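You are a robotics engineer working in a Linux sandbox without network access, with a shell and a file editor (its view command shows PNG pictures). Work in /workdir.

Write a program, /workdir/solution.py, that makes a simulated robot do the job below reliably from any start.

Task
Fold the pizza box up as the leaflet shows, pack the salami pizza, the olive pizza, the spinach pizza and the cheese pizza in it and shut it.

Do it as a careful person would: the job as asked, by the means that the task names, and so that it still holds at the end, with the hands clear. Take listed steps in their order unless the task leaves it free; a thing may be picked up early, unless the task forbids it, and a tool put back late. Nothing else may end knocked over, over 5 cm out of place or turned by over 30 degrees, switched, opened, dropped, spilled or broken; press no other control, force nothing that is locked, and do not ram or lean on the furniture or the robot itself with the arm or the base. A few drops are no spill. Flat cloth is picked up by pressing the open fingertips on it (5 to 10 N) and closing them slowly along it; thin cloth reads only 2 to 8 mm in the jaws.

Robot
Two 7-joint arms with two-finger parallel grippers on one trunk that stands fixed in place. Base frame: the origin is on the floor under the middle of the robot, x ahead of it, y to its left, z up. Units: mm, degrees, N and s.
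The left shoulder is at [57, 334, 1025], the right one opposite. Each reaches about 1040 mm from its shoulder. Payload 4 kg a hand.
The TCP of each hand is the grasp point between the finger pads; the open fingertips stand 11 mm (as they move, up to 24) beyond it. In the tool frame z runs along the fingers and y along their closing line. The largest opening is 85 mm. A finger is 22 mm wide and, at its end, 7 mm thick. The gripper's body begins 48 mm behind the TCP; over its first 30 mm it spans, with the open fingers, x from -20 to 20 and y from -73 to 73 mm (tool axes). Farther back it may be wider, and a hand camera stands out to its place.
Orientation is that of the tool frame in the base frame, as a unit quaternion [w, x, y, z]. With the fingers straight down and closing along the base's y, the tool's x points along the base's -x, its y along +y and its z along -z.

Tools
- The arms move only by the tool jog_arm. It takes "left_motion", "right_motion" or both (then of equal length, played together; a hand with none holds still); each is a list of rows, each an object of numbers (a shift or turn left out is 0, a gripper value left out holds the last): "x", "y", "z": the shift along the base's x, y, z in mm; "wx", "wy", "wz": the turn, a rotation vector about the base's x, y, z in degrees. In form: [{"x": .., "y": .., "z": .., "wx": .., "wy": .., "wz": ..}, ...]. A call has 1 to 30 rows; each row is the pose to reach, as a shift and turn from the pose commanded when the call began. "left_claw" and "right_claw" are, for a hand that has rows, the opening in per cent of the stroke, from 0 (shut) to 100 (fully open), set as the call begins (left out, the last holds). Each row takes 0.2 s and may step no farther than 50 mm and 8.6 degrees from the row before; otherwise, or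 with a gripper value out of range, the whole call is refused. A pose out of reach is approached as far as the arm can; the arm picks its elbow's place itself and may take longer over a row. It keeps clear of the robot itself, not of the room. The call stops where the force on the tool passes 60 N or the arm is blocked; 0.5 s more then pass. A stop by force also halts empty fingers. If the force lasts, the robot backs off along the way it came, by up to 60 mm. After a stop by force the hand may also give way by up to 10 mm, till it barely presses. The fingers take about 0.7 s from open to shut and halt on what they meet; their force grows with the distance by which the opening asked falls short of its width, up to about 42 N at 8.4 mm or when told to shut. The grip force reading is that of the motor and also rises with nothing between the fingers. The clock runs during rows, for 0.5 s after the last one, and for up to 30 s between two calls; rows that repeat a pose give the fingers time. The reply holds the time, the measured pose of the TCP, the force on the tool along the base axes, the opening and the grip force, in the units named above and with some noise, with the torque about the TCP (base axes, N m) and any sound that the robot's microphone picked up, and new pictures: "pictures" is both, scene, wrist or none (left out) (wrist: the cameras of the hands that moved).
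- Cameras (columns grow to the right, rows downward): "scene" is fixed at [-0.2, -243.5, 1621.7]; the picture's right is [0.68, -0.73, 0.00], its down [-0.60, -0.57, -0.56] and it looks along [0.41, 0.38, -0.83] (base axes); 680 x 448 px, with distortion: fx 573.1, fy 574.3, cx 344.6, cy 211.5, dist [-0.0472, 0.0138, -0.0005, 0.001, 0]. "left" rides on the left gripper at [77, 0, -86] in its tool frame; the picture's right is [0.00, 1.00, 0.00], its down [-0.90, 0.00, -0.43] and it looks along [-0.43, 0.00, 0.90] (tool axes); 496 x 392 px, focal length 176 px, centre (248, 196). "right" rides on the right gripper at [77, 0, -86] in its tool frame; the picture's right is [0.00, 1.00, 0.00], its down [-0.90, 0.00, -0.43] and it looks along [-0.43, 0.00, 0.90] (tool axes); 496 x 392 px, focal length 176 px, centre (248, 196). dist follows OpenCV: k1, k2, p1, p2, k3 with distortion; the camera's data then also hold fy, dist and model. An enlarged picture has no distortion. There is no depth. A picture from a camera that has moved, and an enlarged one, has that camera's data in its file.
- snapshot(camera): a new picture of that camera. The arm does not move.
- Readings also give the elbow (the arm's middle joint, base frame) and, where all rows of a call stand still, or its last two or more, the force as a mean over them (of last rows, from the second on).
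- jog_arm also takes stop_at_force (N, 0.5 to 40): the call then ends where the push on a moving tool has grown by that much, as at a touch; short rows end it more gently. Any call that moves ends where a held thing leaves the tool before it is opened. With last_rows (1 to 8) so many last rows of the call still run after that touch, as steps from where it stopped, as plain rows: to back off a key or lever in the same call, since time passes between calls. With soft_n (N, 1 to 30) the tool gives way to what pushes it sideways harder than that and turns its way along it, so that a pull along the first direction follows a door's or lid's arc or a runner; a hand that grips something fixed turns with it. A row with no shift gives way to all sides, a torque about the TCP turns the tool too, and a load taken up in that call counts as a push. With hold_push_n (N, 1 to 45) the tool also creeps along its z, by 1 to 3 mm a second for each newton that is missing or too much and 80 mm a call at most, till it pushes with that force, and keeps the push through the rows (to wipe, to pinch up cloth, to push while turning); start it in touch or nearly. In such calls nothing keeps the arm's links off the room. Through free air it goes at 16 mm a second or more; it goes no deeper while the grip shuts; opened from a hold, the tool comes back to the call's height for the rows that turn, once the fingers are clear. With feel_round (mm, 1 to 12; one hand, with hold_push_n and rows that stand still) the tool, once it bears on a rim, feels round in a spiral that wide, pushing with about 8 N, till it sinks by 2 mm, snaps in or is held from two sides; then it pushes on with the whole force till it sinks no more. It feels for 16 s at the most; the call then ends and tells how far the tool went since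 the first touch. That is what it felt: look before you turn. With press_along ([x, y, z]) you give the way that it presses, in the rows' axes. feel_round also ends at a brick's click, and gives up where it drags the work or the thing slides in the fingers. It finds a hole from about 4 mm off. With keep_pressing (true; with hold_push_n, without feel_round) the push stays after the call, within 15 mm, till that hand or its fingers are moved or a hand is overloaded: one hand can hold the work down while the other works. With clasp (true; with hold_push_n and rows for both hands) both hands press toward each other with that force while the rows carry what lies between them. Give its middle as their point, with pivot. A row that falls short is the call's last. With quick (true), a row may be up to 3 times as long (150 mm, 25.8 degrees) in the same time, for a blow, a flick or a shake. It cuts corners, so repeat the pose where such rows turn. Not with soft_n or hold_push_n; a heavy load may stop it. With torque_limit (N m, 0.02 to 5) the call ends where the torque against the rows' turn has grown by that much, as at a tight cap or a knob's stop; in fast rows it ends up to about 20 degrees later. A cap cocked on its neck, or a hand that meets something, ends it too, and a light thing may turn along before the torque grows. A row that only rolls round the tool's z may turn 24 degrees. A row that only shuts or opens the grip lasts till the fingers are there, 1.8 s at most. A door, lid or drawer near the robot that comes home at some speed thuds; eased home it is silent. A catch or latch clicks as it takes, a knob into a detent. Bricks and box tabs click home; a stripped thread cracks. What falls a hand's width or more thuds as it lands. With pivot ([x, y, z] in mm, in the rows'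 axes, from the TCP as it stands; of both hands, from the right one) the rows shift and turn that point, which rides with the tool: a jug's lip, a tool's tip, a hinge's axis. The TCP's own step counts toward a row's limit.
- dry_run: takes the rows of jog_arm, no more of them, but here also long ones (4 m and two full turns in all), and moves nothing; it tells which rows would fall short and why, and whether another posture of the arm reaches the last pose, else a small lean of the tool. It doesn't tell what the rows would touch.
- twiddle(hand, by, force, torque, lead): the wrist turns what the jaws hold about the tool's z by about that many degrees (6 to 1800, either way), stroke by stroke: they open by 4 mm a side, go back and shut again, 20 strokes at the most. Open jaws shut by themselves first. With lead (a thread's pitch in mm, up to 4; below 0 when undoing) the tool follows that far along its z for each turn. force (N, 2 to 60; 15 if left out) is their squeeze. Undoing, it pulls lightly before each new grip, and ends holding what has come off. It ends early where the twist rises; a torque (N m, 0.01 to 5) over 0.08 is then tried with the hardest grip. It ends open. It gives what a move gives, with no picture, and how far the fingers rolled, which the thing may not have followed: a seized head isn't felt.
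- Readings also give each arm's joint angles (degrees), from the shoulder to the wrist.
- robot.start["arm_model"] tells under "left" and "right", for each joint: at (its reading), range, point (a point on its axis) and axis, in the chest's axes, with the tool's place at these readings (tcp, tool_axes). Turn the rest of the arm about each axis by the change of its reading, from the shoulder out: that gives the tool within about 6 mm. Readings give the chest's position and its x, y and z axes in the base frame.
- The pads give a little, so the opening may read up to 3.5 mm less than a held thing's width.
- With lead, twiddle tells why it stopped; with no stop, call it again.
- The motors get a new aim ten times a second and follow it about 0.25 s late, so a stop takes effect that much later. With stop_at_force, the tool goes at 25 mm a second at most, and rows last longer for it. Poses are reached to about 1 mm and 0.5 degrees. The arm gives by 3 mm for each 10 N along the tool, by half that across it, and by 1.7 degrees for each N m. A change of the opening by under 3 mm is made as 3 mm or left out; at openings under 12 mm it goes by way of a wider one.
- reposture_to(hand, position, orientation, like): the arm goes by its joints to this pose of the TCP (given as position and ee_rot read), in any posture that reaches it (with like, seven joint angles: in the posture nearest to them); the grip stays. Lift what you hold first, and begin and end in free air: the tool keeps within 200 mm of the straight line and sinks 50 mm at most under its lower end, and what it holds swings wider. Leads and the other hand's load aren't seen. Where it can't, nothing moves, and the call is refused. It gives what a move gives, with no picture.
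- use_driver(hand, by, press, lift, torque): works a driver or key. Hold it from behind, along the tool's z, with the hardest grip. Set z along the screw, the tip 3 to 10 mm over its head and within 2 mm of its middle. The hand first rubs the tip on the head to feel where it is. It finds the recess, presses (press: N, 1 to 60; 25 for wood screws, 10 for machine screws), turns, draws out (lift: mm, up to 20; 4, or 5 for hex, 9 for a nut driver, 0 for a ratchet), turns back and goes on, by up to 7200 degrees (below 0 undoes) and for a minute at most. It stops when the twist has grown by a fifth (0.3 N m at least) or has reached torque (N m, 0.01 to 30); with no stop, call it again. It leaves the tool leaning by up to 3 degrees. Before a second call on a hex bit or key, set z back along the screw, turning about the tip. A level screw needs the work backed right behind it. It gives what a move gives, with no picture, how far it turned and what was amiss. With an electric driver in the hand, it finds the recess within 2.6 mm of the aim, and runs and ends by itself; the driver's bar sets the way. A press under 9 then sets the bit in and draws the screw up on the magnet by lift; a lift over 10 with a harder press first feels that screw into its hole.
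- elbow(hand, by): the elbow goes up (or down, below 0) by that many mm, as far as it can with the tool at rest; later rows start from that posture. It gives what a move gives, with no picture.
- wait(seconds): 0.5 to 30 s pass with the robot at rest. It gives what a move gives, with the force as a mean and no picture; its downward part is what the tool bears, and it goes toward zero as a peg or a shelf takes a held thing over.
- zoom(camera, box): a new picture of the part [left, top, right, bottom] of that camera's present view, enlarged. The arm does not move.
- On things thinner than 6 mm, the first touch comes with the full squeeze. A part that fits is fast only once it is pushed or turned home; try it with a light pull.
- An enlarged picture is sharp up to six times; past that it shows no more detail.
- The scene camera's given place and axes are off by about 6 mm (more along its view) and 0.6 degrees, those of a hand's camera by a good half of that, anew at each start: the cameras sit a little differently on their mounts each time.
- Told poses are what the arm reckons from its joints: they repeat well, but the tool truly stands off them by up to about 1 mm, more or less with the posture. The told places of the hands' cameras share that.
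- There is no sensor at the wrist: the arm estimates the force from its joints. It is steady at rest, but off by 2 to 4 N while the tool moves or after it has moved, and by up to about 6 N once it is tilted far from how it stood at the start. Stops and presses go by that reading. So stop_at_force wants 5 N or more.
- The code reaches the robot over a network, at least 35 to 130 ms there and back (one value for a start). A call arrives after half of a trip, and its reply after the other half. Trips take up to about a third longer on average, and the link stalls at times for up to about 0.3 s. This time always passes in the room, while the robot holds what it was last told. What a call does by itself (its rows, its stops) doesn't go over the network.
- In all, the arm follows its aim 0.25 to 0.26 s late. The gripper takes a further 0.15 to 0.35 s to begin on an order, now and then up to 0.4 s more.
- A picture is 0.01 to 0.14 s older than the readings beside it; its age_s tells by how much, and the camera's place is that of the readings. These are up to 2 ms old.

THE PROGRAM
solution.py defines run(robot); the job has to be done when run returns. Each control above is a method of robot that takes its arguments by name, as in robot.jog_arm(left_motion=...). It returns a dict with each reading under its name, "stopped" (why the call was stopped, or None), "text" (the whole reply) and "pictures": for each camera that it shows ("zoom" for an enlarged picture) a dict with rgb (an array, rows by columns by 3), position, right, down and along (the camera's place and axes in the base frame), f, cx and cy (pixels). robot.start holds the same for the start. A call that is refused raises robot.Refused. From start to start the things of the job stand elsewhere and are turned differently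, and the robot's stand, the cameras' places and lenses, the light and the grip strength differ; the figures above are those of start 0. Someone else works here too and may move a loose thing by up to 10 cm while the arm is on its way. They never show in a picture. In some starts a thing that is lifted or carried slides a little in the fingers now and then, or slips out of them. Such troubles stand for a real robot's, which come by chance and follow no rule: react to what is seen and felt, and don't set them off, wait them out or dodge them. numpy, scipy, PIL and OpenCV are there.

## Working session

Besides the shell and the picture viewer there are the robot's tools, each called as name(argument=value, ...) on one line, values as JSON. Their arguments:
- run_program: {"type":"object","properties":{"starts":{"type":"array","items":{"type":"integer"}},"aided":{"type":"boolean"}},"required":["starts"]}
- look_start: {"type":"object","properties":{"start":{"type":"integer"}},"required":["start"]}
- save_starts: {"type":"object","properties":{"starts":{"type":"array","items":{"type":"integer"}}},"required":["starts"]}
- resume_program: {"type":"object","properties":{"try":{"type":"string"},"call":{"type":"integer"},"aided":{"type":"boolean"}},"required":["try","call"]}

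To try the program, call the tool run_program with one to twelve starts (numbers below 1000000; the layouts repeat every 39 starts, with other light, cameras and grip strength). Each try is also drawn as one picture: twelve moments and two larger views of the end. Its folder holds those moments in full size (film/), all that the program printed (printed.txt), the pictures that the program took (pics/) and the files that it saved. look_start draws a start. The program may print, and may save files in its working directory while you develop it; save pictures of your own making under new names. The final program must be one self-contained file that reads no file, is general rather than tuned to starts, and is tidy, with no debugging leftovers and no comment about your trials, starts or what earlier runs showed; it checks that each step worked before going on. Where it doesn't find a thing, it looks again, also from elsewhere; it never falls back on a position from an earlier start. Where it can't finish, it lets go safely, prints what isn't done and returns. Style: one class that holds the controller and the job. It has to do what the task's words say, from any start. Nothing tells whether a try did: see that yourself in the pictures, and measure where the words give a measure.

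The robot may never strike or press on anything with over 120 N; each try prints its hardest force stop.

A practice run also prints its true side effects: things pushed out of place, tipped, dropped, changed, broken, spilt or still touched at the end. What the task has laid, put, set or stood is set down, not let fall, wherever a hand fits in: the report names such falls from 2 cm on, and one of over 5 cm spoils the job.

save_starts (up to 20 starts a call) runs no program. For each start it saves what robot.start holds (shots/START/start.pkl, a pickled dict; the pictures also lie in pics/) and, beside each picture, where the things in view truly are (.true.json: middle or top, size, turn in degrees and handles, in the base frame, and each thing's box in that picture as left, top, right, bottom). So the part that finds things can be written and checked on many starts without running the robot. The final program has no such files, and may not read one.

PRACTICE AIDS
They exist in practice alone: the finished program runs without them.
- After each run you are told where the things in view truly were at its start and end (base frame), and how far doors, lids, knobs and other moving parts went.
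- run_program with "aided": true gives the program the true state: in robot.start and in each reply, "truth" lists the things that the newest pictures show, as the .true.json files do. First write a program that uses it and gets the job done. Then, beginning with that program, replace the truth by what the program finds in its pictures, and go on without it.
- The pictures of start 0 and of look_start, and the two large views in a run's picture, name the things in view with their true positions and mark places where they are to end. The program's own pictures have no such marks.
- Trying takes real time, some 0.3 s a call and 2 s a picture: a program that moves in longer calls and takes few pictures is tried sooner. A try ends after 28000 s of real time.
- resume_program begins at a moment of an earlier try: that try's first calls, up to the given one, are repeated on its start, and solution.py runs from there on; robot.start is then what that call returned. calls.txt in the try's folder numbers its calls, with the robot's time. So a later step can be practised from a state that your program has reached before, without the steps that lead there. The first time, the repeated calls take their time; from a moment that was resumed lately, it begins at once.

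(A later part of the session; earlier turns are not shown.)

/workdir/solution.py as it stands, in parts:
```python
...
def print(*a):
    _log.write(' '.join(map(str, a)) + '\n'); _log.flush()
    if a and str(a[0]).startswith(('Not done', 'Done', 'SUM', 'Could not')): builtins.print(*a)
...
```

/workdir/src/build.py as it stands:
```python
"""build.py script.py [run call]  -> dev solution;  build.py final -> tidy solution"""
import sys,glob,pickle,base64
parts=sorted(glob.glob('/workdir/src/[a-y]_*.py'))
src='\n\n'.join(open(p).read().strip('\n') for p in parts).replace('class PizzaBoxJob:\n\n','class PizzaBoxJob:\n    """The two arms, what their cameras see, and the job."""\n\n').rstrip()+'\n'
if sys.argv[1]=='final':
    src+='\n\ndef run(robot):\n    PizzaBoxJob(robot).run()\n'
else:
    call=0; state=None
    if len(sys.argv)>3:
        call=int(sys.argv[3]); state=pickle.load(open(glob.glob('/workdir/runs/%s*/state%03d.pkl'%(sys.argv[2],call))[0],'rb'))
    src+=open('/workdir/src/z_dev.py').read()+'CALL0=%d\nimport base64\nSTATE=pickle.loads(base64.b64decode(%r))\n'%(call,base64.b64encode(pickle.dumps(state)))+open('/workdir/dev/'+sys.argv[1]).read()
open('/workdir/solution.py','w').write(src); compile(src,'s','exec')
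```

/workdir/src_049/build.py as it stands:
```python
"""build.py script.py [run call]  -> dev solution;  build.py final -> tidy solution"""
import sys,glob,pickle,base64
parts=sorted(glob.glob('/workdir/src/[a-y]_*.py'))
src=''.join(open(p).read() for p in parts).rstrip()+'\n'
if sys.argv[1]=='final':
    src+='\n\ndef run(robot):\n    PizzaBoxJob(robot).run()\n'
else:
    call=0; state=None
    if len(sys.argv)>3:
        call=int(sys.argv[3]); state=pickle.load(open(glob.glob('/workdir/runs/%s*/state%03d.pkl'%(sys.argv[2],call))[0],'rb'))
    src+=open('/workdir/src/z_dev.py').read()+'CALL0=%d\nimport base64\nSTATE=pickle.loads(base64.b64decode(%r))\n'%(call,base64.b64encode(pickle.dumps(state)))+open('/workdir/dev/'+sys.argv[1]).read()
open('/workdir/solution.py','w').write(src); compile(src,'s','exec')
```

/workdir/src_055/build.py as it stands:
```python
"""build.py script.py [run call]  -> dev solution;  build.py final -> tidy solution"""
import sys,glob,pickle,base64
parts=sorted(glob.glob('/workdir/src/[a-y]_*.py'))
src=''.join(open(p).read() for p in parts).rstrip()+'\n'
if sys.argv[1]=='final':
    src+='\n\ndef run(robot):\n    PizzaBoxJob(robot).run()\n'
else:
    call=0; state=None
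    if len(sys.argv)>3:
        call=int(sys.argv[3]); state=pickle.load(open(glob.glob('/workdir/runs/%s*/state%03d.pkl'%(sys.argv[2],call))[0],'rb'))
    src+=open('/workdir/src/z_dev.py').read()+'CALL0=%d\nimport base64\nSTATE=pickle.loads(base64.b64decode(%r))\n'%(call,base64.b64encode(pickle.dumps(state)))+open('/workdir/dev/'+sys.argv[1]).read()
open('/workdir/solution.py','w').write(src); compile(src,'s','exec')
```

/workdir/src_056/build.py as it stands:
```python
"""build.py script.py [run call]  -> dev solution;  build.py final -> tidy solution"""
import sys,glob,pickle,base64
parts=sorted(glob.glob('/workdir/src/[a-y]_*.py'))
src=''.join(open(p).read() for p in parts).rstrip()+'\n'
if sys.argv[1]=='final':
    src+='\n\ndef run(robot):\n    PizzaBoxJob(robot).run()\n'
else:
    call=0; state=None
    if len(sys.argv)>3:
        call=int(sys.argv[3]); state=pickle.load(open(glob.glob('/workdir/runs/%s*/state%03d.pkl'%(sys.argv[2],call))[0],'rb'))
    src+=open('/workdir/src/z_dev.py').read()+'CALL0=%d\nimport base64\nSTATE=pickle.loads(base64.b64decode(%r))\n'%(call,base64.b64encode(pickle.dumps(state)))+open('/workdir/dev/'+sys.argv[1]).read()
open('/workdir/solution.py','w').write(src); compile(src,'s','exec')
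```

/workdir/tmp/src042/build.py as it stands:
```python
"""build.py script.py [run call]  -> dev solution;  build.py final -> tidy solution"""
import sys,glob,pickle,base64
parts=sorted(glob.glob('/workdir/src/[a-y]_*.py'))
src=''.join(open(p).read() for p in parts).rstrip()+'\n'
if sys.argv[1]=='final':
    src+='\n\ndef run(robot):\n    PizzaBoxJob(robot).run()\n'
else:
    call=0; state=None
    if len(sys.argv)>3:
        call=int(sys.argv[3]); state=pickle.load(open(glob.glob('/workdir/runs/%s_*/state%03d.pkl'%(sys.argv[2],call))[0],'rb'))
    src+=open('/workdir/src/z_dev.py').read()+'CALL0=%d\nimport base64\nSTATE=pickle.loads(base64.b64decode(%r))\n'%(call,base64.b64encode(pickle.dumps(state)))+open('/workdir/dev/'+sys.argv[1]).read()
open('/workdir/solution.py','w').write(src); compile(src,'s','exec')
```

run_program(starts=[266,267,268,271,272,238,250], aided=true)

```text
start 266: the program ran to its end; ended at 800 s after 488 calls; force stops 0; side effects: none; picture: runs/057_start266/film.png
truly, at the start (base frame, mm): pizza box middle [394.0, 238.0, 741.0], turned -3.0 degrees; salami pizza middle [419.0, -143.0, 760.0], turned -95.0 degrees; pizza box inside top [394.0, 240.0, 743.0], turned -3.0 degrees; olive pizza middle [421.0, -59.0, 760.0], turned -93.0 degrees; spinach pizza middle [533.0, -146.0, 760.0], turned -91.0 degrees; cheese pizza middle [535.0, -62.0, 760.0], turned -89.0 degrees; pizza box right side middle [510.0, 232.0, 741.0], turned to 0.0 degrees (shut 90.0, open 0.0); pizza box right back ear middle [516.0, 352.0, 741.0], turned to 0.0 degrees (shut 90.0, open 0.0); serving board middle [477.0, -102.0, 745.0], turned -92.0 degrees; pizza box right front ear middle [503.0, 110.0, 741.0], turned to -0.0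 degrees (shut 90.0, open 0.0); pizza box back wall middle [400.0, 359.0, 741.0], turned to -0.0 degrees (shut 90.0, open 0.0); pizza box front wall middle [388.0, 118.0, 741.0], turned to -0.0 degrees (shut 90.0, open 0.0); pizza box wall top middle [386.0, 90.0, 741.0], turned to -0.0 degrees (shut 90.0, open 0.0); pizza box inner wall middle [385.0, 64.0, 741.0], turned to 0.0 degrees (shut 90.0, open 0.0); pizza box left side middle [279.0, 244.0, 741.0], turned to 0.0 degrees (shut 90.0, open 0.0); green shaker lid middle [720.0, -50.0, 820.0], turned -90.0 degrees
truly, at the end (base frame, mm): pizza box middle [437.0, 112.0, 741.0], turned -1.0 degrees; pizza box inside top [437.0, 114.0, 743.0], turned -1.0 degrees; spinach pizza middle [398.0, 76.0, 753.0], turned 179.0 degrees; cheese pizza middle [470.0, 74.0, 753.0], turned 179.0 degrees; pizza box wall top middle [435.0, 18.0, 790.0], turned to 88.2 degrees (shut 90.0, open 0.0); pizza box front wall middle [434.0, 15.0, 766.0], turned to 89.4 degrees (shut 90.0, open 0.0); pizza box inner wall middle [435.0, 22.0, 766.0], turned to 91.0 degrees (shut 90.0, open 0.0); pizza box lid flap middle [435.0, 27.0, 763.0], turned to 85.7 degrees (shut 90.0, open 0.0); pizza box left side middle [345.0, 114.0, 766.0], turned to 89.7 degrees (shut 90.0, open 0.0); pizza box left lid wing middle [352.0, 118.0, 767.0], turned to 96.2 degrees (shut 90.0, open 0.0); pizza box lid middle [437.0, 119.0, 786.0], turned to 94.1 degrees (shut 90.0, open 0.0); serving board middle [477.0, -102.0, 745.0], turned -92.0 degrees; pizza box right lid wing middle [522.0, 114.0, 767.0], turned to 95.4 degrees (shut 90.0, open 0.0); pizza box left back ear middle [375.0, 205.0, 766.0], turned to 93.3 degrees (shut 90.0, open 0.0);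 pizza box back wall middle [439.0, 209.0, 766.0], turned to 87.9 degrees (shut 90.0, open 0.0); pizza box right side middle [529.0, 110.0, 766.0], turned to 89.6 degrees (shut 90.0, open 0.0)
truly, parts that move: pizza box right side turns from 90 (shut) to 0 (open) degrees: 0 at the start, 0 to 142 on the way, 89.6 at the end; pizza box right back ear turns from 90 (shut) to 0 (open) degrees: 0 at the start, -16.5 to 172 on the way, 92.5 at the end; pizza box right front ear turns from 90 (shut) to 0 (open) degrees: -0 at the start, -16.5 to 172 on the way, 89.6 at the end; pizza box back wall turns from 90 (shut) to 0 (open) degrees: -0 at the start, -0.2 to 90.7 on the way, 87.9 at the end; pizza box front wall turns from 90 (shut) to 0 (open) degrees: -0 at the start, -0 to 90.5 on the way, 89.4 at the end; pizza box wall top turns from 90 (shut) to 0 (open) degrees: -0 at the start, -0.1 to 89.9 on the way, 88.2 at the end; pizza box inner wall turns from 90 (shut) to 0 (open) degrees: 0 at the start, 0 to 122.6 on the way, 91 at the end; pizza box left side turns from 90 (shut) to 0 (open) degrees: 0 at the start, 0 to 145.7 on the way, 89.7 at the end
Done: the box is folded, packed and shut.

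start 267: the program ran to its end; ended at 772 s after 499 calls; force stops 0; side effects: none; picture: runs/057_start267/film.png
truly, at the start (base frame, mm): pizza box middle [453.0, 164.0, 741.0], turned -7.0 degrees; salami pizza middle [606.0, -155.0, 760.0], turned 82.0 degrees; pizza box inside top [453.0, 166.0, 743.0], turned -7.0 degrees; olive pizza middle [599.0, -239.0, 760.0], turned 84.0 degrees; spinach pizza middle [493.0, -145.0, 760.0], turned 86.0 degrees; cheese pizza middle [486.0, -229.0, 760.0], turned 88.0 degrees; serving board middle [546.0, -192.0, 745.0], turned 85.0 degrees; green shaker lid middle [720.0, -150.0, 820.0], turned -90.0 degrees; oregano shaker middle [720.0, -150.0, 776.0], turned -90.0 degrees; pizza box front wall middle [438.0, 44.0, 741.0], turned to -0.0 degrees (shut 90.0, open 0.0); pizza box wall top middle [435.0, 17.0, 741.0], turned to -0.0 degrees (shut 90.0, open 0.0); pizza box left side middle [338.0, 178.0, 741.0], turned to 0.0 degrees (shut 90.0, open 0.0); pizza box inner wall middle [432.0, -10.0, 741.0], turned to 0.0 degrees (shut 90.0, open 0.0); pizza box right side middle [568.0, 150.0, 741.0], turned to 0.0 degrees (shut 90.0, open 0.0); pizza box left front ear middle [324.0, 56.0, 741.0], turned to -0.0 degrees (shut 90.0, open 0.0); pizza box right front ear middle [553.0, 28.0, 741.0], turned to -0.0 degrees (shut 90.0, open 0.0)
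truly, at the end (base frame, mm): pizza box middle [426.0, 90.0, 741.0], turned 2.0 degrees; salami pizza middle [390.0, 131.0, 753.0], turned 1.0 degrees; pizza box inside top [426.0, 91.0, 743.0], turned 2.0 degrees; spinach pizza middle [388.0, 51.0, 753.0], turned 1.0 degrees; pizza box wall top middle [429.0, -4.0, 790.0], turned to 88.8 degrees (shut 90.0, open 0.0); pizza box front wall middle [429.0, -7.0, 766.0], turned to 89.4 degrees (shut 90.0, open 0.0); pizza box inner wall middle [429.0, 0.0, 766.0], turned to 90.3 degrees (shut 90.0, open 0.0); pizza box lid flap middle [429.0, 4.0, 763.0], turned to 85.4 degrees (shut 90.0, open 0.0); pizza box left side middle [335.0, 87.0, 766.0], turned to 89.6 degrees (shut 90.0, open 0.0); pizza box left lid wing middle [340.0, 92.0, 767.0], turned to 93.3 degrees (shut 90.0, open 0.0); pizza box lid middle [426.0, 96.0, 786.0], turned to 94.3 degrees (shut 90.0, open 0.0); pizza box right lid wing middle [512.0, 96.0, 767.0], turned to 95.3 degrees (shut 90.0, open 0.0); pizza box back wall middle [424.0, 187.0, 766.0], turned to 87.7 degrees (shut 90.0, open 0.0); pizza box right side middle [518.0, 92.0, 766.0], turned to 89.6 degrees (shut 90.0, open 0.0); pizza box left back ear middle [359.0, 180.0, 766.0], turned to 91.6 degrees (shut 90.0, open 0.0); pizza box right back ear middle [489.0, 184.0, 766.0], turned to 91.0 degrees (shut 90.0, open 0.0)
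truly, parts that move: pizza box front wall turns from 90 (shut) to 0 (open) degrees: -0 at the start, -0 to 90.5 on the way, 89.4 at the end; pizza box wall top turns from 90 (shut) to 0 (open) degrees: -0 at the start, -0 to 90.4 on the way, 88.8 at the end; pizza box left side turns from 90 (shut) to 0 (open) degrees: 0 at the start, 0 to 144.3 on the way, 89.6 at the end; pizza box inner wall turns from 90 (shut) to 0 (open) degrees: 0 at the start, 0 to 124 on the way, 90.3 at the end; pizza box right side turns from 90 (shut) to 0 (open) degrees: 0 at the start, 0 to 141.4 on the way, 89.6 at the end; pizza box left front ear turns from 90 (shut) to 0 (open) degrees: -0 at the start, -22.9 to 172 on the way, 89.6 at the end; pizza box right front ear turns from 90 (shut) to 0 (open) degrees: -0 at the start, -14.3 to 172 on the way, 89.6 at the end; pizza box left back ear turns from 90 (shut) to 0 (open) degrees: 0 at the start, -22.9 to 172 on the way, 91.6 at the end
Done: the box is folded, packed and shut.

start 268: the program ran to its end; ended at 839 s after 536 calls; force stops 0; side effects: none; picture: runs/057_start268/film.png
truly, at the start (base frame, mm): pizza box middle [359.0, 190.0, 741.0], turned -3.0 degrees; salami pizza middle [306.0, -188.0, 760.0], turned -84.0 degrees; pizza box inside top [360.0, 192.0, 743.0], turned -3.0 degrees; olive pizza middle [293.0, -106.0, 760.0], turned -82.0 degrees; spinach pizza middle [419.0, -170.0, 760.0], turned -80.0 degrees; cheese pizza middle [406.0, -88.0, 760.0], turned -78.0 degrees; green shaker lid middle [620.0, -100.0, 820.0], turned -90.0 degrees; leaflet middle [656.0, 256.0, 873.0], turned -91.0 degrees; oregano shaker middle [620.0, -100.0, 776.0], turned -90.0 degrees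; pizza box right back ear middle [482.0, 304.0, 741.0], turned to 0.0 degrees (shut 90.0, open 0.0); pizza box right side middle [475.0, 184.0, 741.0], turned to 0.0 degrees (shut 90.0, open 0.0); serving board middle [356.0, -138.0, 745.0], turned -81.0 degrees; pizza box right lid wing middle [479.0, 423.0, 741.0], turned to 0.0 degrees (shut 90.0, open 0.0); pizza box back wall middle [366.0, 311.0, 741.0], turned to -0.0 degrees (shut 90.0, open 0.0); pizza box lid middle [373.0, 426.0, 741.0], turned to 0.0 degrees (shut 90.0, open 0.0); pizza box right front ear middle [468.0, 61.0, 741.0], turned to -0.0 degrees (shut 90.0, open 0.0)
truly, at the end (base frame, mm): pizza box middle [356.0, 92.0, 741.0], turned -2.0 degrees; pizza box inside top [356.0, 93.0, 743.0], turned -2.0 degrees; olive pizza middle [393.0, 134.0, 753.0], turned 179.0 degrees; spinach pizza middle [320.0, 58.0, 753.0], turned 177.0 degrees; cheese pizza middle [388.0, 55.0, 753.0], turned 179.0 degrees; pizza box wall top middle [354.0, -2.0, 790.0], turned to 88.5 degrees (shut 90.0, open 0.0); pizza box front wall middle [354.0, -5.0, 766.0], turned to 89.4 degrees (shut 90.0, open 0.0); pizza box inner wall middle [354.0, 2.0, 766.0], turned to 90.6 degrees (shut 90.0, open 0.0); pizza box lid flap middle [354.0, 6.0, 763.0], turned to 85.3 degrees (shut 90.0, open 0.0); serving board middle [356.0, -138.0, 745.0], turned -81.0 degrees; pizza box left side middle [265.0, 94.0, 766.0], turned to 89.6 degrees (shut 90.0, open 0.0); pizza box left lid wing middle [271.0, 98.0, 767.0], turned to 95.6 degrees (shut 90.0, open 0.0); pizza box lid middle [357.0, 99.0, 786.0], turned to 94.5 degrees (shut 90.0, open 0.0); pizza box right lid wing middle [442.0, 94.0, 767.0], turned to 94.0 degrees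 (shut 90.0, open 0.0); pizza box back wall middle [359.0, 189.0, 766.0], turned to 87.6 degrees (shut 90.0, open 0.0); pizza box right side middle [448.0, 89.0, 766.0], turned to 89.5 degrees (shut 90.0, open 0.0)
truly, parts that move: pizza box right back ear turns from 90 (shut) to 0 (open) degrees: 0 at the start, -14.5 to 172 on the way, 92.5 at the end; pizza box right side turns from 90 (shut) to 0 (open) degrees: 0 at the start, 0 to 141.5 on the way, 89.5 at the end; pizza box right lid wing turns from 90 (shut) to 0 (open) degrees: 0 at the start, 0 to 159.6 on the way, 94 at the end; pizza box back wall turns from 90 (shut) to 0 (open) degrees: -0 at the start, -1.3 to 90.6 on the way, 87.6 at the end; pizza box lid turns from 90 (shut) to 0 (open) degrees: 0 at the start, -1.1 to 94.5 on the way, 94.5 at the end; pizza box right front ear turns from 90 (shut) to 0 (open) degrees: -0 at the start, -14.5 to 172 on the way, 89.6 at the end; pizza box left back ear turns from 90 (shut) to 0 (open) degrees: 0 at the start, -25.9 to 172 on the way, 92.6 at the end; pizza box inner wall turns from 90 (shut) to 0 (open) degrees: 0 at the start, 0 to 123.1 on the way, 90.6 at the end
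Done: the box is folded, packed and shut.

start 271: the program ran to its end; ended at 828 s after 509 calls; force stops 0; side effects: none; picture: runs/057_start271/film.png
truly, at the start (base frame, mm): pizza box middle [403.0, 212.0, 741.0], turned 11.0 degrees; salami pizza middle [421.0, -150.0, 760.0], turned -87.0 degrees; pizza box inside top [403.0, 214.0, 743.0], turned 11.0 degrees; olive pizza middle [412.0, -66.0, 760.0], turned -85.0 degrees; spinach pizza middle [535.0, -137.0, 760.0], turned -83.0 degrees; cheese pizza middle [526.0, -54.0, 760.0], turned -81.0 degrees; leaflet middle [684.0, 385.0, 873.0], turned -89.0 degrees; pizza box right back ear middle [492.0, 353.0, 741.0], turned to 0.0 degrees (shut 90.0, open 0.0); pizza box right side middle [516.0, 235.0, 741.0], turned to 0.0 degrees (shut 90.0, open 0.0); pizza box right lid wing middle [459.0, 468.0, 741.0], turned to 0.0 degrees (shut 90.0, open 0.0); pizza box back wall middle [379.0, 330.0, 741.0], turned to -0.0 degrees (shut 90.0, open 0.0); serving board middle [474.0, -102.0, 745.0], turned -84.0 degrees; green shaker lid middle [670.0, -50.0, 820.0], turned -90.0 degrees; pizza box lid middle [356.0, 443.0, 741.0], turned to 0.0 degrees (shut 90.0, open 0.0); pizza box right front ear middle [540.0, 115.0, 741.0], turned to -0.0 degrees (shut 90.0, open 0.0); oregano shaker middle [670.0, -50.0, 776.0], turned -90.0 degrees
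truly, at the end (base frame, mm): pizza box middle [380.0, 105.0, 741.0], turned 2.0 degrees; pizza box inside top [380.0, 106.0, 743.0], turned 2.0 degrees; spinach pizza middle [342.0, 67.0, 753.0], turned -178.0 degrees; cheese pizza middle [415.0, 69.0, 753.0], turned -178.0 degrees; pizza box wall top middle [384.0, 11.0, 790.0], turned to 89.2 degrees (shut 90.0, open 0.0); pizza box front wall middle [384.0, 8.0, 766.0], turned to 89.4 degrees (shut 90.0, open 0.0); pizza box inner wall middle [383.0, 15.0, 766.0], turned to 89.9 degrees (shut 90.0, open 0.0); pizza box lid flap middle [383.0, 20.0, 763.0], turned to 85.3 degrees (shut 90.0, open 0.0); pizza box left side middle [289.0, 101.0, 766.0], turned to 89.6 degrees (shut 90.0, open 0.0); pizza box left lid wing middle [295.0, 106.0, 767.0], turned to 95.8 degrees (shut 90.0, open 0.0); pizza box lid middle [380.0, 112.0, 786.0], turned to 94.4 degrees (shut 90.0, open 0.0); serving board middle [474.0, -102.0, 745.0], turned -84.0 degrees; pizza box back wall middle [377.0, 202.0, 766.0], turned to 87.6 degrees (shut 90.0, open 0.0); pizza box right lid wing middle [465.0, 112.0, 767.0], turned to 95.6 degrees (shut 90.0, open 0.0); pizza box left back ear middle [312.0, 195.0, 766.0], turned to 90.3 degrees (shut 90.0, open 0.0); pizza box right side middle [472.0, 108.0, 766.0], turned to 89.6 degrees (shut 90.0, open 0.0)
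truly, parts that move: pizza box right back ear turns from 90 (shut) to 0 (open) degrees: 0 at the start, -18.6 to 172 on the way, 91.9 at the end; pizza box right side turns from 90 (shut) to 0 (open) degrees: 0 at the start, 0 to 142.7 on the way, 89.6 at the end; pizza box right lid wing turns from 90 (shut) to 0 (open) degrees: 0 at the start, 0 to 171.3 on the way, 95.6 at the end; pizza box back wall turns from 90 (shut) to 0 (open) degrees: -0 at the start, -0.5 to 90.6 on the way, 87.6 at the end; pizza box lid turns from 90 (shut) to 0 (open) degrees: 0 at the start, -1.2 to 94.4 on the way, 94.4 at the end; pizza box right front ear turns from 90 (shut) to 0 (open) degrees: -0 at the start, -18.7 to 172 on the way, 89.6 at the end; pizza box left back ear turns from 90 (shut) to 0 (open) degrees: 0 at the start, -27 to 172 on the way, 90.3 at the end; pizza box left side turns from 90 (shut) to 0 (open) degrees: 0 at the start, 0 to 145.8 on the way, 89.6 at the end
Done: the box is folded, packed and shut.

start 272: the program ran to its end; ended at 835 s after 496 calls; force stops 0; side effects: none; picture: runs/057_start272/film.png
truly, at the start (base frame, mm): pizza box middle [419.0, 89.0, 741.0], turned 0.0 degrees; salami pizza middle [380.0, -239.0, 760.0], turned -89.0 degrees; pizza box inside top [419.0, 90.0, 743.0], turned 0.0 degrees; olive pizza middle [375.0, -155.0, 760.0], turned -87.0 degrees; spinach pizza middle [494.0, -232.0, 760.0], turned -85.0 degrees; cheese pizza middle [488.0, -148.0, 760.0], turned -83.0 degrees; pizza box right side middle [534.0, 89.0, 741.0], turned to 0.0 degrees (shut 90.0, open 0.0); pizza box right front ear middle [535.0, -33.0, 741.0], turned to -0.0 degrees (shut 90.0, open 0.0); leaflet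 middle [746.0, 186.0, 873.0], turned -93.0 degrees; pizza box right back ear middle [534.0, 209.0, 741.0], turned to 0.0 degrees (shut 90.0, open 0.0); pizza box front wall middle [419.0, -32.0, 741.0], turned to -0.0 degrees (shut 90.0, open 0.0); serving board middle [434.0, -194.0, 745.0], turned -86.0 degrees; pizza box back wall middle [418.0, 209.0, 741.0], turned to -0.0 degrees (shut 90.0, open 0.0); pizza box wall top middle [420.0, -60.0, 741.0], turned to -0.0 degrees (shut 90.0, open 0.0); pizza box inner wall middle [420.0, -86.0, 741.0], turned to 0.0 degrees (shut 90.0, open 0.0); green shaker lid middle [720.0, -150.0, 820.0], turned -90.0 degrees
truly, at the end (base frame, mm): pizza box middle [439.0, 92.0, 741.0], turned -1.0 degrees; pizza box inside top [439.0, 94.0, 743.0], turned -1.0 degrees; cheese pizza middle [471.0, 56.0, 753.0], turned 179.0 degrees; pizza box wall top middle [437.0, -1.0, 790.0], turned to 88.8 degrees (shut 90.0, open 0.0); pizza box front wall middle [437.0, -4.0, 766.0], turned to 89.4 degrees (shut 90.0, open 0.0); pizza box inner wall middle [437.0, 3.0, 766.0], turned to 90.4 degrees (shut 90.0, open 0.0); pizza box lid flap middle [437.0, 7.0, 763.0], turned to 85.8 degrees (shut 90.0, open 0.0); pizza box left side middle [347.0, 94.0, 766.0], turned to 89.7 degrees (shut 90.0, open 0.0); pizza box left lid wing middle [353.0, 98.0, 767.0], turned to 94.2 degrees (shut 90.0, open 0.0); pizza box lid middle [439.0, 99.0, 786.0], turned to 94.0 degrees (shut 90.0, open 0.0); serving board middle [434.0, -194.0, 745.0], turned -86.0 degrees; pizza box back wall middle [440.0, 190.0, 766.0], turned to 88.0 degrees (shut 90.0, open 0.0); pizza box right lid wing middle [524.0, 95.0, 767.0], turned to 93.9 degrees (shut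 90.0, open 0.0); pizza box left back ear middle [375.0, 185.0, 766.0], turned to 93.9 degrees (shut 90.0, open 0.0); pizza box right side middle [530.0, 91.0, 766.0], turned to 89.5 degrees (shut 90.0, open 0.0); pizza box right back ear middle [505.0, 184.0, 766.0], turned to 90.7 degrees (shut 90.0, open 0.0)
truly, parts that move: pizza box right side turns from 90 (shut) to 0 (open) degrees: 0 at the start, 0 to 139.7 on the way, 89.5 at the end; pizza box right front ear turns from 90 (shut) to 0 (open) degrees: -0 at the start, -10.9 to 172 on the way, 89.6 at the end; pizza box right back ear turns from 90 (shut) to 0 (open) degrees: 0 at the start, -10.9 to 172 on the way, 90.7 at the end; pizza box front wall turns from 90 (shut) to 0 (open) degrees: -0 at the start, -0.2 to 90.5 on the way, 89.4 at the end; pizza box back wall turns from 90 (shut) to 0 (open) degrees: -0 at the start, -1.1 to 90.7 on the way, 88 at the end; pizza box wall top turns from 90 (shut) to 0 (open) degrees: -0 at the start, -0 to 90.3 on the way, 88.8 at the end; pizza box inner wall turns from 90 (shut) to 0 (open) degrees: 0 at the start, 0 to 125.5 on the way, 90.4 at the end; pizza box left lid wing turns from 90 (shut) to 0 (open) degrees: 0 at the start, 0 to 170.1 on the way, 94.2 at the end
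Done: the box is folded, packed and shut.

start 238: the program ran to its end; ended at 798 s after 504 calls; force stops 0; side effects: none; picture: runs/057_start238/film.png
truly, at the start (base frame, mm): pizza box middle [443.0, 247.0, 741.0], turned 16.0 degrees; salami pizza middle [367.0, -116.0, 760.0], turned -102.0 degrees; pizza box inside top [443.0, 249.0, 743.0], turned 16.0 degrees; olive pizza middle [380.0, -33.0, 760.0], turned -100.0 degrees; spinach pizza middle [480.0, -135.0, 760.0], turned -98.0 degrees; cheese pizza middle [493.0, -52.0, 760.0], turned -96.0 degrees; pizza box right side middle [554.0, 280.0, 741.0], turned to 0.0 degrees (shut 90.0, open 0.0); pizza box right back ear middle [520.0, 395.0, 741.0], turned to 0.0 degrees (shut 90.0, open 0.0); pizza box back wall middle [409.0, 363.0, 741.0], turned to -0.0 degrees (shut 90.0, open 0.0); pizza box right front ear middle [589.0, 162.0, 741.0], turned to -0.0 degrees (shut 90.0, open 0.0); pizza box front wall middle [477.0, 131.0, 741.0], turned to -0.0 degrees (shut 90.0, open 0.0); leaflet middle [762.0, 266.0, 873.0], turned -92.0 degrees; pizza box wall top middle [485.0, 105.0, 741.0], turned to -0.0 degrees (shut 90.0, open 0.0); pizza box left side middle [332.0, 215.0, 741.0], turned to 0.0 degrees (shut 90.0, open 0.0); serving board middle [430.0, -84.0, 745.0], turned -99.0 degrees; pizza box inner wall middle [492.0, 79.0, 741.0], turned to 0.0 degrees (shut 90.0, open 0.0)
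truly, at the end (base frame, mm): pizza box middle [437.0, 142.0, 741.0], turned 2.0 degrees; salami pizza middle [401.0, 182.0, 753.0], turned -178.0 degrees; pizza box inside top [437.0, 143.0, 743.0], turned 2.0 degrees; olive pizza middle [470.0, 185.0, 753.0], turned -178.0 degrees; cheese pizza middle [471.0, 106.0, 753.0], turned -178.0 degrees; pizza box wall top middle [440.0, 48.0, 790.0], turned to 88.0 degrees (shut 90.0, open 0.0); pizza box front wall middle [440.0, 45.0, 766.0], turned to 89.4 degrees (shut 90.0, open 0.0); pizza box inner wall middle [440.0, 52.0, 766.0], turned to 91.1 degrees (shut 90.0, open 0.0); pizza box lid flap middle [440.0, 57.0, 763.0], turned to 85.3 degrees (shut 90.0, open 0.0); serving board middle [430.0, -84.0, 745.0], turned -99.0 degrees; pizza box left side middle [346.0, 139.0, 766.0], turned to 89.6 degrees (shut 90.0, open 0.0); pizza box left lid wing middle [352.0, 143.0, 767.0], turned to 95.8 degrees (shut 90.0, open 0.0); pizza box lid middle [437.0, 149.0, 786.0], turned to 94.4 degrees (shut 90.0, open 0.0); pizza box right lid wing middle [523.0, 149.0, 767.0], turned to 93.5 degrees (shut 90.0, open 0.0); pizza box back wall middle [434.0, 239.0, 766.0], turned to 87.7 degrees (shut 90.0, open 0.0); pizza box left back ear middle [370.0, 232.0, 766.0], turned to 91.2 degrees (shut 90.0, open 0.0)
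truly, parts that move: pizza box right side turns from 90 (shut) to 0 (open) degrees: 0 at the start, 0 to 141.1 on the way, 89.6 at the end; pizza box right back ear turns from 90 (shut) to 0 (open) degrees: 0 at the start, -13.7 to 172 on the way, 91.7 at the end; pizza box back wall turns from 90 (shut) to 0 (open) degrees: -0 at the start, -0.5 to 90.6 on the way, 87.7 at the end; pizza box right front ear turns from 90 (shut) to 0 (open) degrees: -0 at the start, -13.7 to 170.9 on the way, 89.6 at the end; pizza box front wall turns from 90 (shut) to 0 (open) degrees: -0 at the start, -0 to 90.5 on the way, 89.4 at the end; pizza box wall top turns from 90 (shut) to 0 (open) degrees: -0 at the start, -0.1 to 89.5 on the way, 88 at the end; pizza box left side turns from 90 (shut) to 0 (open) degrees: 0 at the start, 0 to 144 on the way, 89.6 at the end; pizza box inner wall turns from 90 (shut) to 0 (open) degrees: 0 at the start, 0 to 123.5 on the way, 91.1 at the end
Done: the box is folded, packed and shut.

start 250: the program ran to its end; ended at 806 s after 495 calls; force stops 0; side effects: none; picture: runs/057_start250/film.png
truly, at the start (base frame, mm): pizza box middle [557.0, 261.0, 741.0], turned 5.0 degrees; salami pizza middle [444.0, -76.0, 760.0], turned -98.0 degrees; pizza box inside top [557.0, 263.0, 743.0], turned 5.0 degrees; olive pizza middle [451.0, 8.0, 760.0], turned -96.0 degrees; spinach pizza middle [558.0, -86.0, 760.0], turned -94.0 degrees; cheese pizza middle [565.0, -2.0, 760.0], turned -92.0 degrees; pizza box back wall middle [547.0, 382.0, 741.0], turned to -0.0 degrees (shut 90.0, open 0.0); pizza box left back ear middle [432.0, 371.0, 741.0], turned to 0.0 degrees (shut 90.0, open 0.0); pizza box left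 side middle [442.0, 251.0, 741.0], turned to 0.0 degrees (shut 90.0, open 0.0); pizza box lid middle [537.0, 497.0, 741.0], turned to 0.0 degrees (shut 90.0, open 0.0); pizza box right back ear middle [662.0, 391.0, 741.0], turned to 0.0 degrees (shut 90.0, open 0.0); serving board middle [505.0, -39.0, 745.0], turned -95.0 degrees; pizza box left lid wing middle [431.0, 491.0, 741.0], turned to 0.0 degrees (shut 90.0, open 0.0); pizza box right side middle [672.0, 271.0, 741.0], turned to 0.0 degrees (shut 90.0, open 0.0); leaflet middle [800.0, 298.0, 873.0], turned -84.0 degrees; pizza box right lid wing middle [642.0, 509.0, 741.0], turned to 0.0 degrees (shut 90.0, open 0.0)
truly, at the end (base frame, mm): pizza box middle [488.0, 180.0, 741.0], turned 1.0 degrees; pizza box inside top [488.0, 181.0, 743.0], turned 1.0 degrees; spinach pizza middle [455.0, 144.0, 753.0], turned -180.0 degrees; cheese pizza middle [524.0, 144.0, 753.0], turned -180.0 degrees; pizza box wall top middle [489.0, 86.0, 790.0], turned to 88.2 degrees (shut 90.0, open 0.0); pizza box front wall middle [489.0, 83.0, 766.0], turned to 89.4 degrees (shut 90.0, open 0.0); pizza box inner wall middle [489.0, 90.0, 766.0], turned to 90.9 degrees (shut 90.0, open 0.0); pizza box lid flap middle [489.0, 95.0, 763.0], turned to 85.3 degrees (shut 90.0, open 0.0); pizza box left side middle [396.0, 179.0, 766.0], turned to 89.6 degrees (shut 90.0, open 0.0); serving board middle [505.0, -39.0, 745.0], turned -95.0 degrees; pizza box left lid wing middle [403.0, 183.0, 767.0], turned to 95.9 degrees (shut 90.0, open 0.0); pizza box lid middle [488.0, 187.0, 786.0], turned to 94.4 degrees (shut 90.0, open 0.0); pizza box right lid wing middle [573.0, 185.0, 767.0], turned to 95.4 degrees (shut 90.0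, open 0.0); pizza box right side middle [579.0, 181.0, 766.0], turned to 89.6 degrees (shut 90.0, open 0.0); pizza box left back ear middle [422.0, 272.0, 766.0], turned to 90.5 degrees (shut 90.0, open 0.0); pizza box back wall middle [487.0, 277.0, 766.0], turned to 87.6 degrees (shut 90.0, open 0.0)
truly, parts that move: pizza box back wall turns from 90 (shut) to 0 (open) degrees: -0 at the start, -1 to 90.6 on the way, 87.6 at the end; pizza box left back ear turns from 90 (shut) to 0 (open) degrees: 0 at the start, -23.5 to 172 on the way, 90.5 at the end; pizza box left side turns from 90 (shut) to 0 (open) degrees: 0 at the start, 0 to 144.5 on the way, 89.6 at the end; pizza box lid turns from 90 (shut) to 0 (open) degrees: 0 at the start, -1.1 to 94.5 on the way, 94.4 at the end; pizza box right back ear turns from 90 (shut) to 0 (open) degrees: 0 at the start, -13.9 to 172 on the way, 90.6 at the end; pizza box left lid wing turns from 90 (shut) to 0 (open) degrees: 0 at the start, 0 to 172 on the way, 95.9 at the end; pizza box right side turns from 90 (shut) to 0 (open) degrees: 0 at the start, 0 to 141.1 on the way, 89.6 at the end; pizza box right lid wing turns from 90 (shut) to 0 (open) degrees: 0 at the start, 0 to 166.4 on the way, 95.4 at the end
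Done: the box is folded, packed and shut.
```

```bash
cd /workdir && cp -r src src_057 && python3 src/build.py final && wc -l solution.py && python3 -c "import ast;ast.parse(open('solution.py').read());print('ok')" && grep -n "open(\|truth\|log\.txt\|imwrite\|\.save" solution.py; sed -n 1,140p solution.py
```

```text
1369 solution.py
ok
"""Folds a pizza box blank, packs four pizzas in it and shuts it.

Box frame: the origin is on the table under the middle of the base panel, v runs toward
the lid, u across the blank (away from the robot) and w up. Units: mm, degrees, N, s.

A stance is [x, y, z, yaw, lean x, lean y]: the place of the shut fingertips, the turn of
the hand about its fingers and the way that the fingers lean from straight down. The pose
of a pizza is the stance that points squarely at the middle of its cheese.
"""
import contextlib
import re
from functools import partial

import cv2
import numpy as np
from scipy.spatial.transform import Rotation

HANDS = ("left", "right")
DOWN = Rotation.from_quat([0, 1, 0, 0])
TIP = 24.0  # from the TCP to the end of the shut fingers
WRIST = 334.0  # from the end of the shut fingers to the wrist
CARD = 3.0
WORK_YAW = {"left": 270, "right": -90}  # fingers close along u, cameras on the lid's side
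WORK_LEAN = {"left": -1, "right": 1}  # each hand leans in along v from its own side
OTHER = {"left": "right", "right": "left"}
POSTURES = {"left": ((350, 280, 1000, 25, 0, 0), [-40, 20, -55, 108, 17, 72, 135]),
            "right": ((350, -130, 1000, -10, 0, 0), [-5, 20, -55, 100, 17, 72, 120])}
DRAG_SPOTS = {"left": (0, 250), "right": (0, 0)}
EDGE_FORCES = (15, 17, 13)  # too light a push slips off a cut edge, too hard a one rides over it

PIZZAS = ("salami", "olive", "spinach", "cheese")
PIZZA = np.array([71.0, 51.0])
CHEESE = np.array([62.0, 44.5])
CHEESE_HEIGHT = 16.0
THICKNESS = 19.0
SQUEEZE = 3.0  # enough to hold a pizza, too little to dent it
BOARD = 10.0
CARRY = 66.0  # the height at which a held pizza clears the walls
SLOTS = ((-36, 42), (36, 42), (-36, -36), (36, -36))
ASLANT = 14.0  # the tilt from which a pizza is taken not to lie flat
TILTS = ((0, 0), (0, 35), (0, 55), (40, 0))  # how a pizza may lean after a fall

# The blank. Name: (parent, a point on the crease, way from the crease, convex outline).
SIDE = [(91.5, -93.2), (139.6, -93.2), (139.6, 93.2), (91.5, 93.2)]
FRONT_EAR = [(94.6, -93.2), (137.6, -93.2), (137.6, -132), (128, -152), (94.6, -152)]
BACK_EAR = [(94.6, 93.2), (137.6, 93.2), (137.6, 128), (128, 148), (94.6, 148)]
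WING = [(87.4, 151), (97, 155), (108, 165), (118, 178), (127.2, 195), (127.2, 306), (87.4, 321)]
MIRROR = np.array([-1, 1])
PANELS = {
    "base": (None, (0, 0), (0, 1), [(-91.5, -96.6), (91.5, -96.6), (91.5, 96.6), (-91.5, 96.6)]),
    "near side": ("base", (-91.5, 0), (-1, 0), MIRROR * SIDE),
    "far side": ("base", (91.5, 0), (1, 0), SIDE),
    "near front ear": ("near side", (0, -93.2), (0, -1), MIRROR * FRONT_EAR),
    "far front ear": ("far side", (0, -93.2), (0, -1), FRONT_EAR),
    "near back ear": ("near side", (0, 93.2), (0, 1), MIRROR * BACK_EAR),
    "far back ear": ("far side", (0, 93.2), (0, 1), BACK_EAR),
    "front wall": ("base", (0, -96.6), (0, -1), [(-93, -96.6), (93, -96.6), (93, -144.7), (-93, -144.7)]),
    "wall top": ("front wall", (0, -144.7), (0, -1), [(-88, -144.7), (88, -144.7), (88, -151.3), (-88, -151.3)]),
    "inner wall": ("wall top", (0, -151.3), (0, -1), [(-88, -151.3), (88, -151.3), (85.5, -197), (-85.5, -197)]),
    "near tab": ("inner wall", (0, -197), (0, -1), [(-67, -197), (-33, -197), (-34, -200), (-66, -200)]),
    "far tab": ("inner wall", (0, -197), (0, -1), [(67, -197), (33, -197), (34, -200), (66, -200)]),
    "back wall": ("base", (0, 96.6), (0, 1), [(-91.5, 96.6), (91.5, 96.6), (91.5, 144.7), (-91.5, 144.7)]),
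    "lid": ("back wall", (0, 144.7), (0, 1), [(-87.4, 144.7), (87.4, 144.7), (87.4, 328), (-87.4, 328)]),
    "near wing": ("lid", (-87.4, 0), (-1, 0), MIRROR * WING),
    "far wing": ("lid", (87.4, 0), (1, 0), WING),
    "flap": ("lid", (0, 328), (0, 1), [(-82, 328), (82, 328), (71, 368), (-71, 368)]),
}
LID_SHAPES = [{"back wall": wall, "lid": lid, "flap": flap}  # shut, and the ways in which it springs open
              for wall, lid, flap in ((88, 93, 86), (88, 48, 65), (50, 48, 65))]

# Places in the estimate: the box's pose, its fold angles and the hand cameras' mounting errors.
X, Y, Z, YAW = range(4)
FOLD = {name: 4 + i for i, name in enumerate(PANELS)}
MOUNT = {hand: slice(4 + len(PANELS) + 6 * i, 10 + len(PANELS) + 6 * i) for i, hand in enumerate(HANDS)}


class PizzaBoxJob:
    """The two arms, what their cameras see, and the job."""

    # ---------------------------------------------------------------- the arms

    def __init__(self, robot):
        self.robot = robot
        self.reply = robot.start
        self.rims = self.trace_rims()
        self.estimate = np.zeros(MOUNT["right"].stop)
        self.place = None  # where the box is to lie
        self.board = None  # the point of the serving board's edge that faces the blank
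        self.pizzas = []  # the poses of the pizzas that were seen lately
        self.spots = []  # the poses in which pizzas have lain on the board
        self.packed = 0
        self.holder = None  # the hand that pins the card
        self.load = None  # how the right hand holds a pizza
        self.clicks = 0
        self.aim = {hand: np.zeros(6) for hand in HANDS}
        for hand in HANDS:
            self.aim[hand] = self.stance(hand)

    @staticmethod
    def direction(angle):
        return np.array([np.cos(np.radians(angle)), np.sin(np.radians(angle))])

    @staticmethod
    def orientation(stance):
        lean = Rotation.from_rotvec([stance[5], -stance[4], 0], degrees=True)
        return lean * Rotation.from_euler("z", stance[3], degrees=True) * DOWN

    @staticmethod
    def shortening(opening):
        """How far the fingertips stand back from where they are when shut."""
        return np.interp(opening, [0, 20, 42, 65, 85], [0, 0.3, 2.4, 6.8, 13])

    def tcp(self, stance):
        return stance[:3] - self.orientation(stance).apply([0, 0, TIP])

    def stance(self, hand):
        """The measured stance of a hand."""
        turn = Rotation.from_quat(np.roll(self.reply[hand + "_ee_rot"], -1))
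        fingers = turn.apply([0, 0, 1])
        level = np.hypot(*fingers[:2])
        lean = fingers[:2] / max(level, 1e-9) * np.degrees(np.arctan2(level, -fingers[2]))
        yaw = (self.orientation([0, 0, 0, 0, *lean]).inv() * turn).as_rotvec(degrees=True)[2] * -1
        yaw += 360 * round((self.aim[hand][3] - yaw) / 360)
        return np.r_[self.reply[hand + "_position"] + fingers * TIP, yaw, lean]

    def arm_spheres(self):
        """Spheres (middle, radius) that cover both hands and forearms."""
        for hand in HANDS:
            stance, half = self.stance(hand), self.reply[hand + "_opening"] / 2
            end = self.shortening(2 * half)
            parts = [((0, side * (half + out), -end - back), radius) for side in (-1, 1)
                     for out, back, radius in ((4, 6, 15), (5, 20, 16), (7, 34, 18), (14, 50, 22))]
            parts += [((0, side * (half / 2 + 28), -75), 26) for side in (-1, 1)]
            parts += [((0, 0, -back), radius) for back, radius in
                      ((92, 32), (130, 48), (170, 58), (215, 55), (260, 55), (300, 55), (WRIST, 62))]
            parts += [((84, 0, -128), 30), ((60, 0, -184), 55)]
            turn = self.orientation(stance)
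            for place, radius in parts:
                yield stance[:3] + turn.apply(place), radius
            for middle in np.linspace(stance[:3] - turn.apply([0, 0, WRIST]), self.reply[hand + "_elbow"], 7):
```

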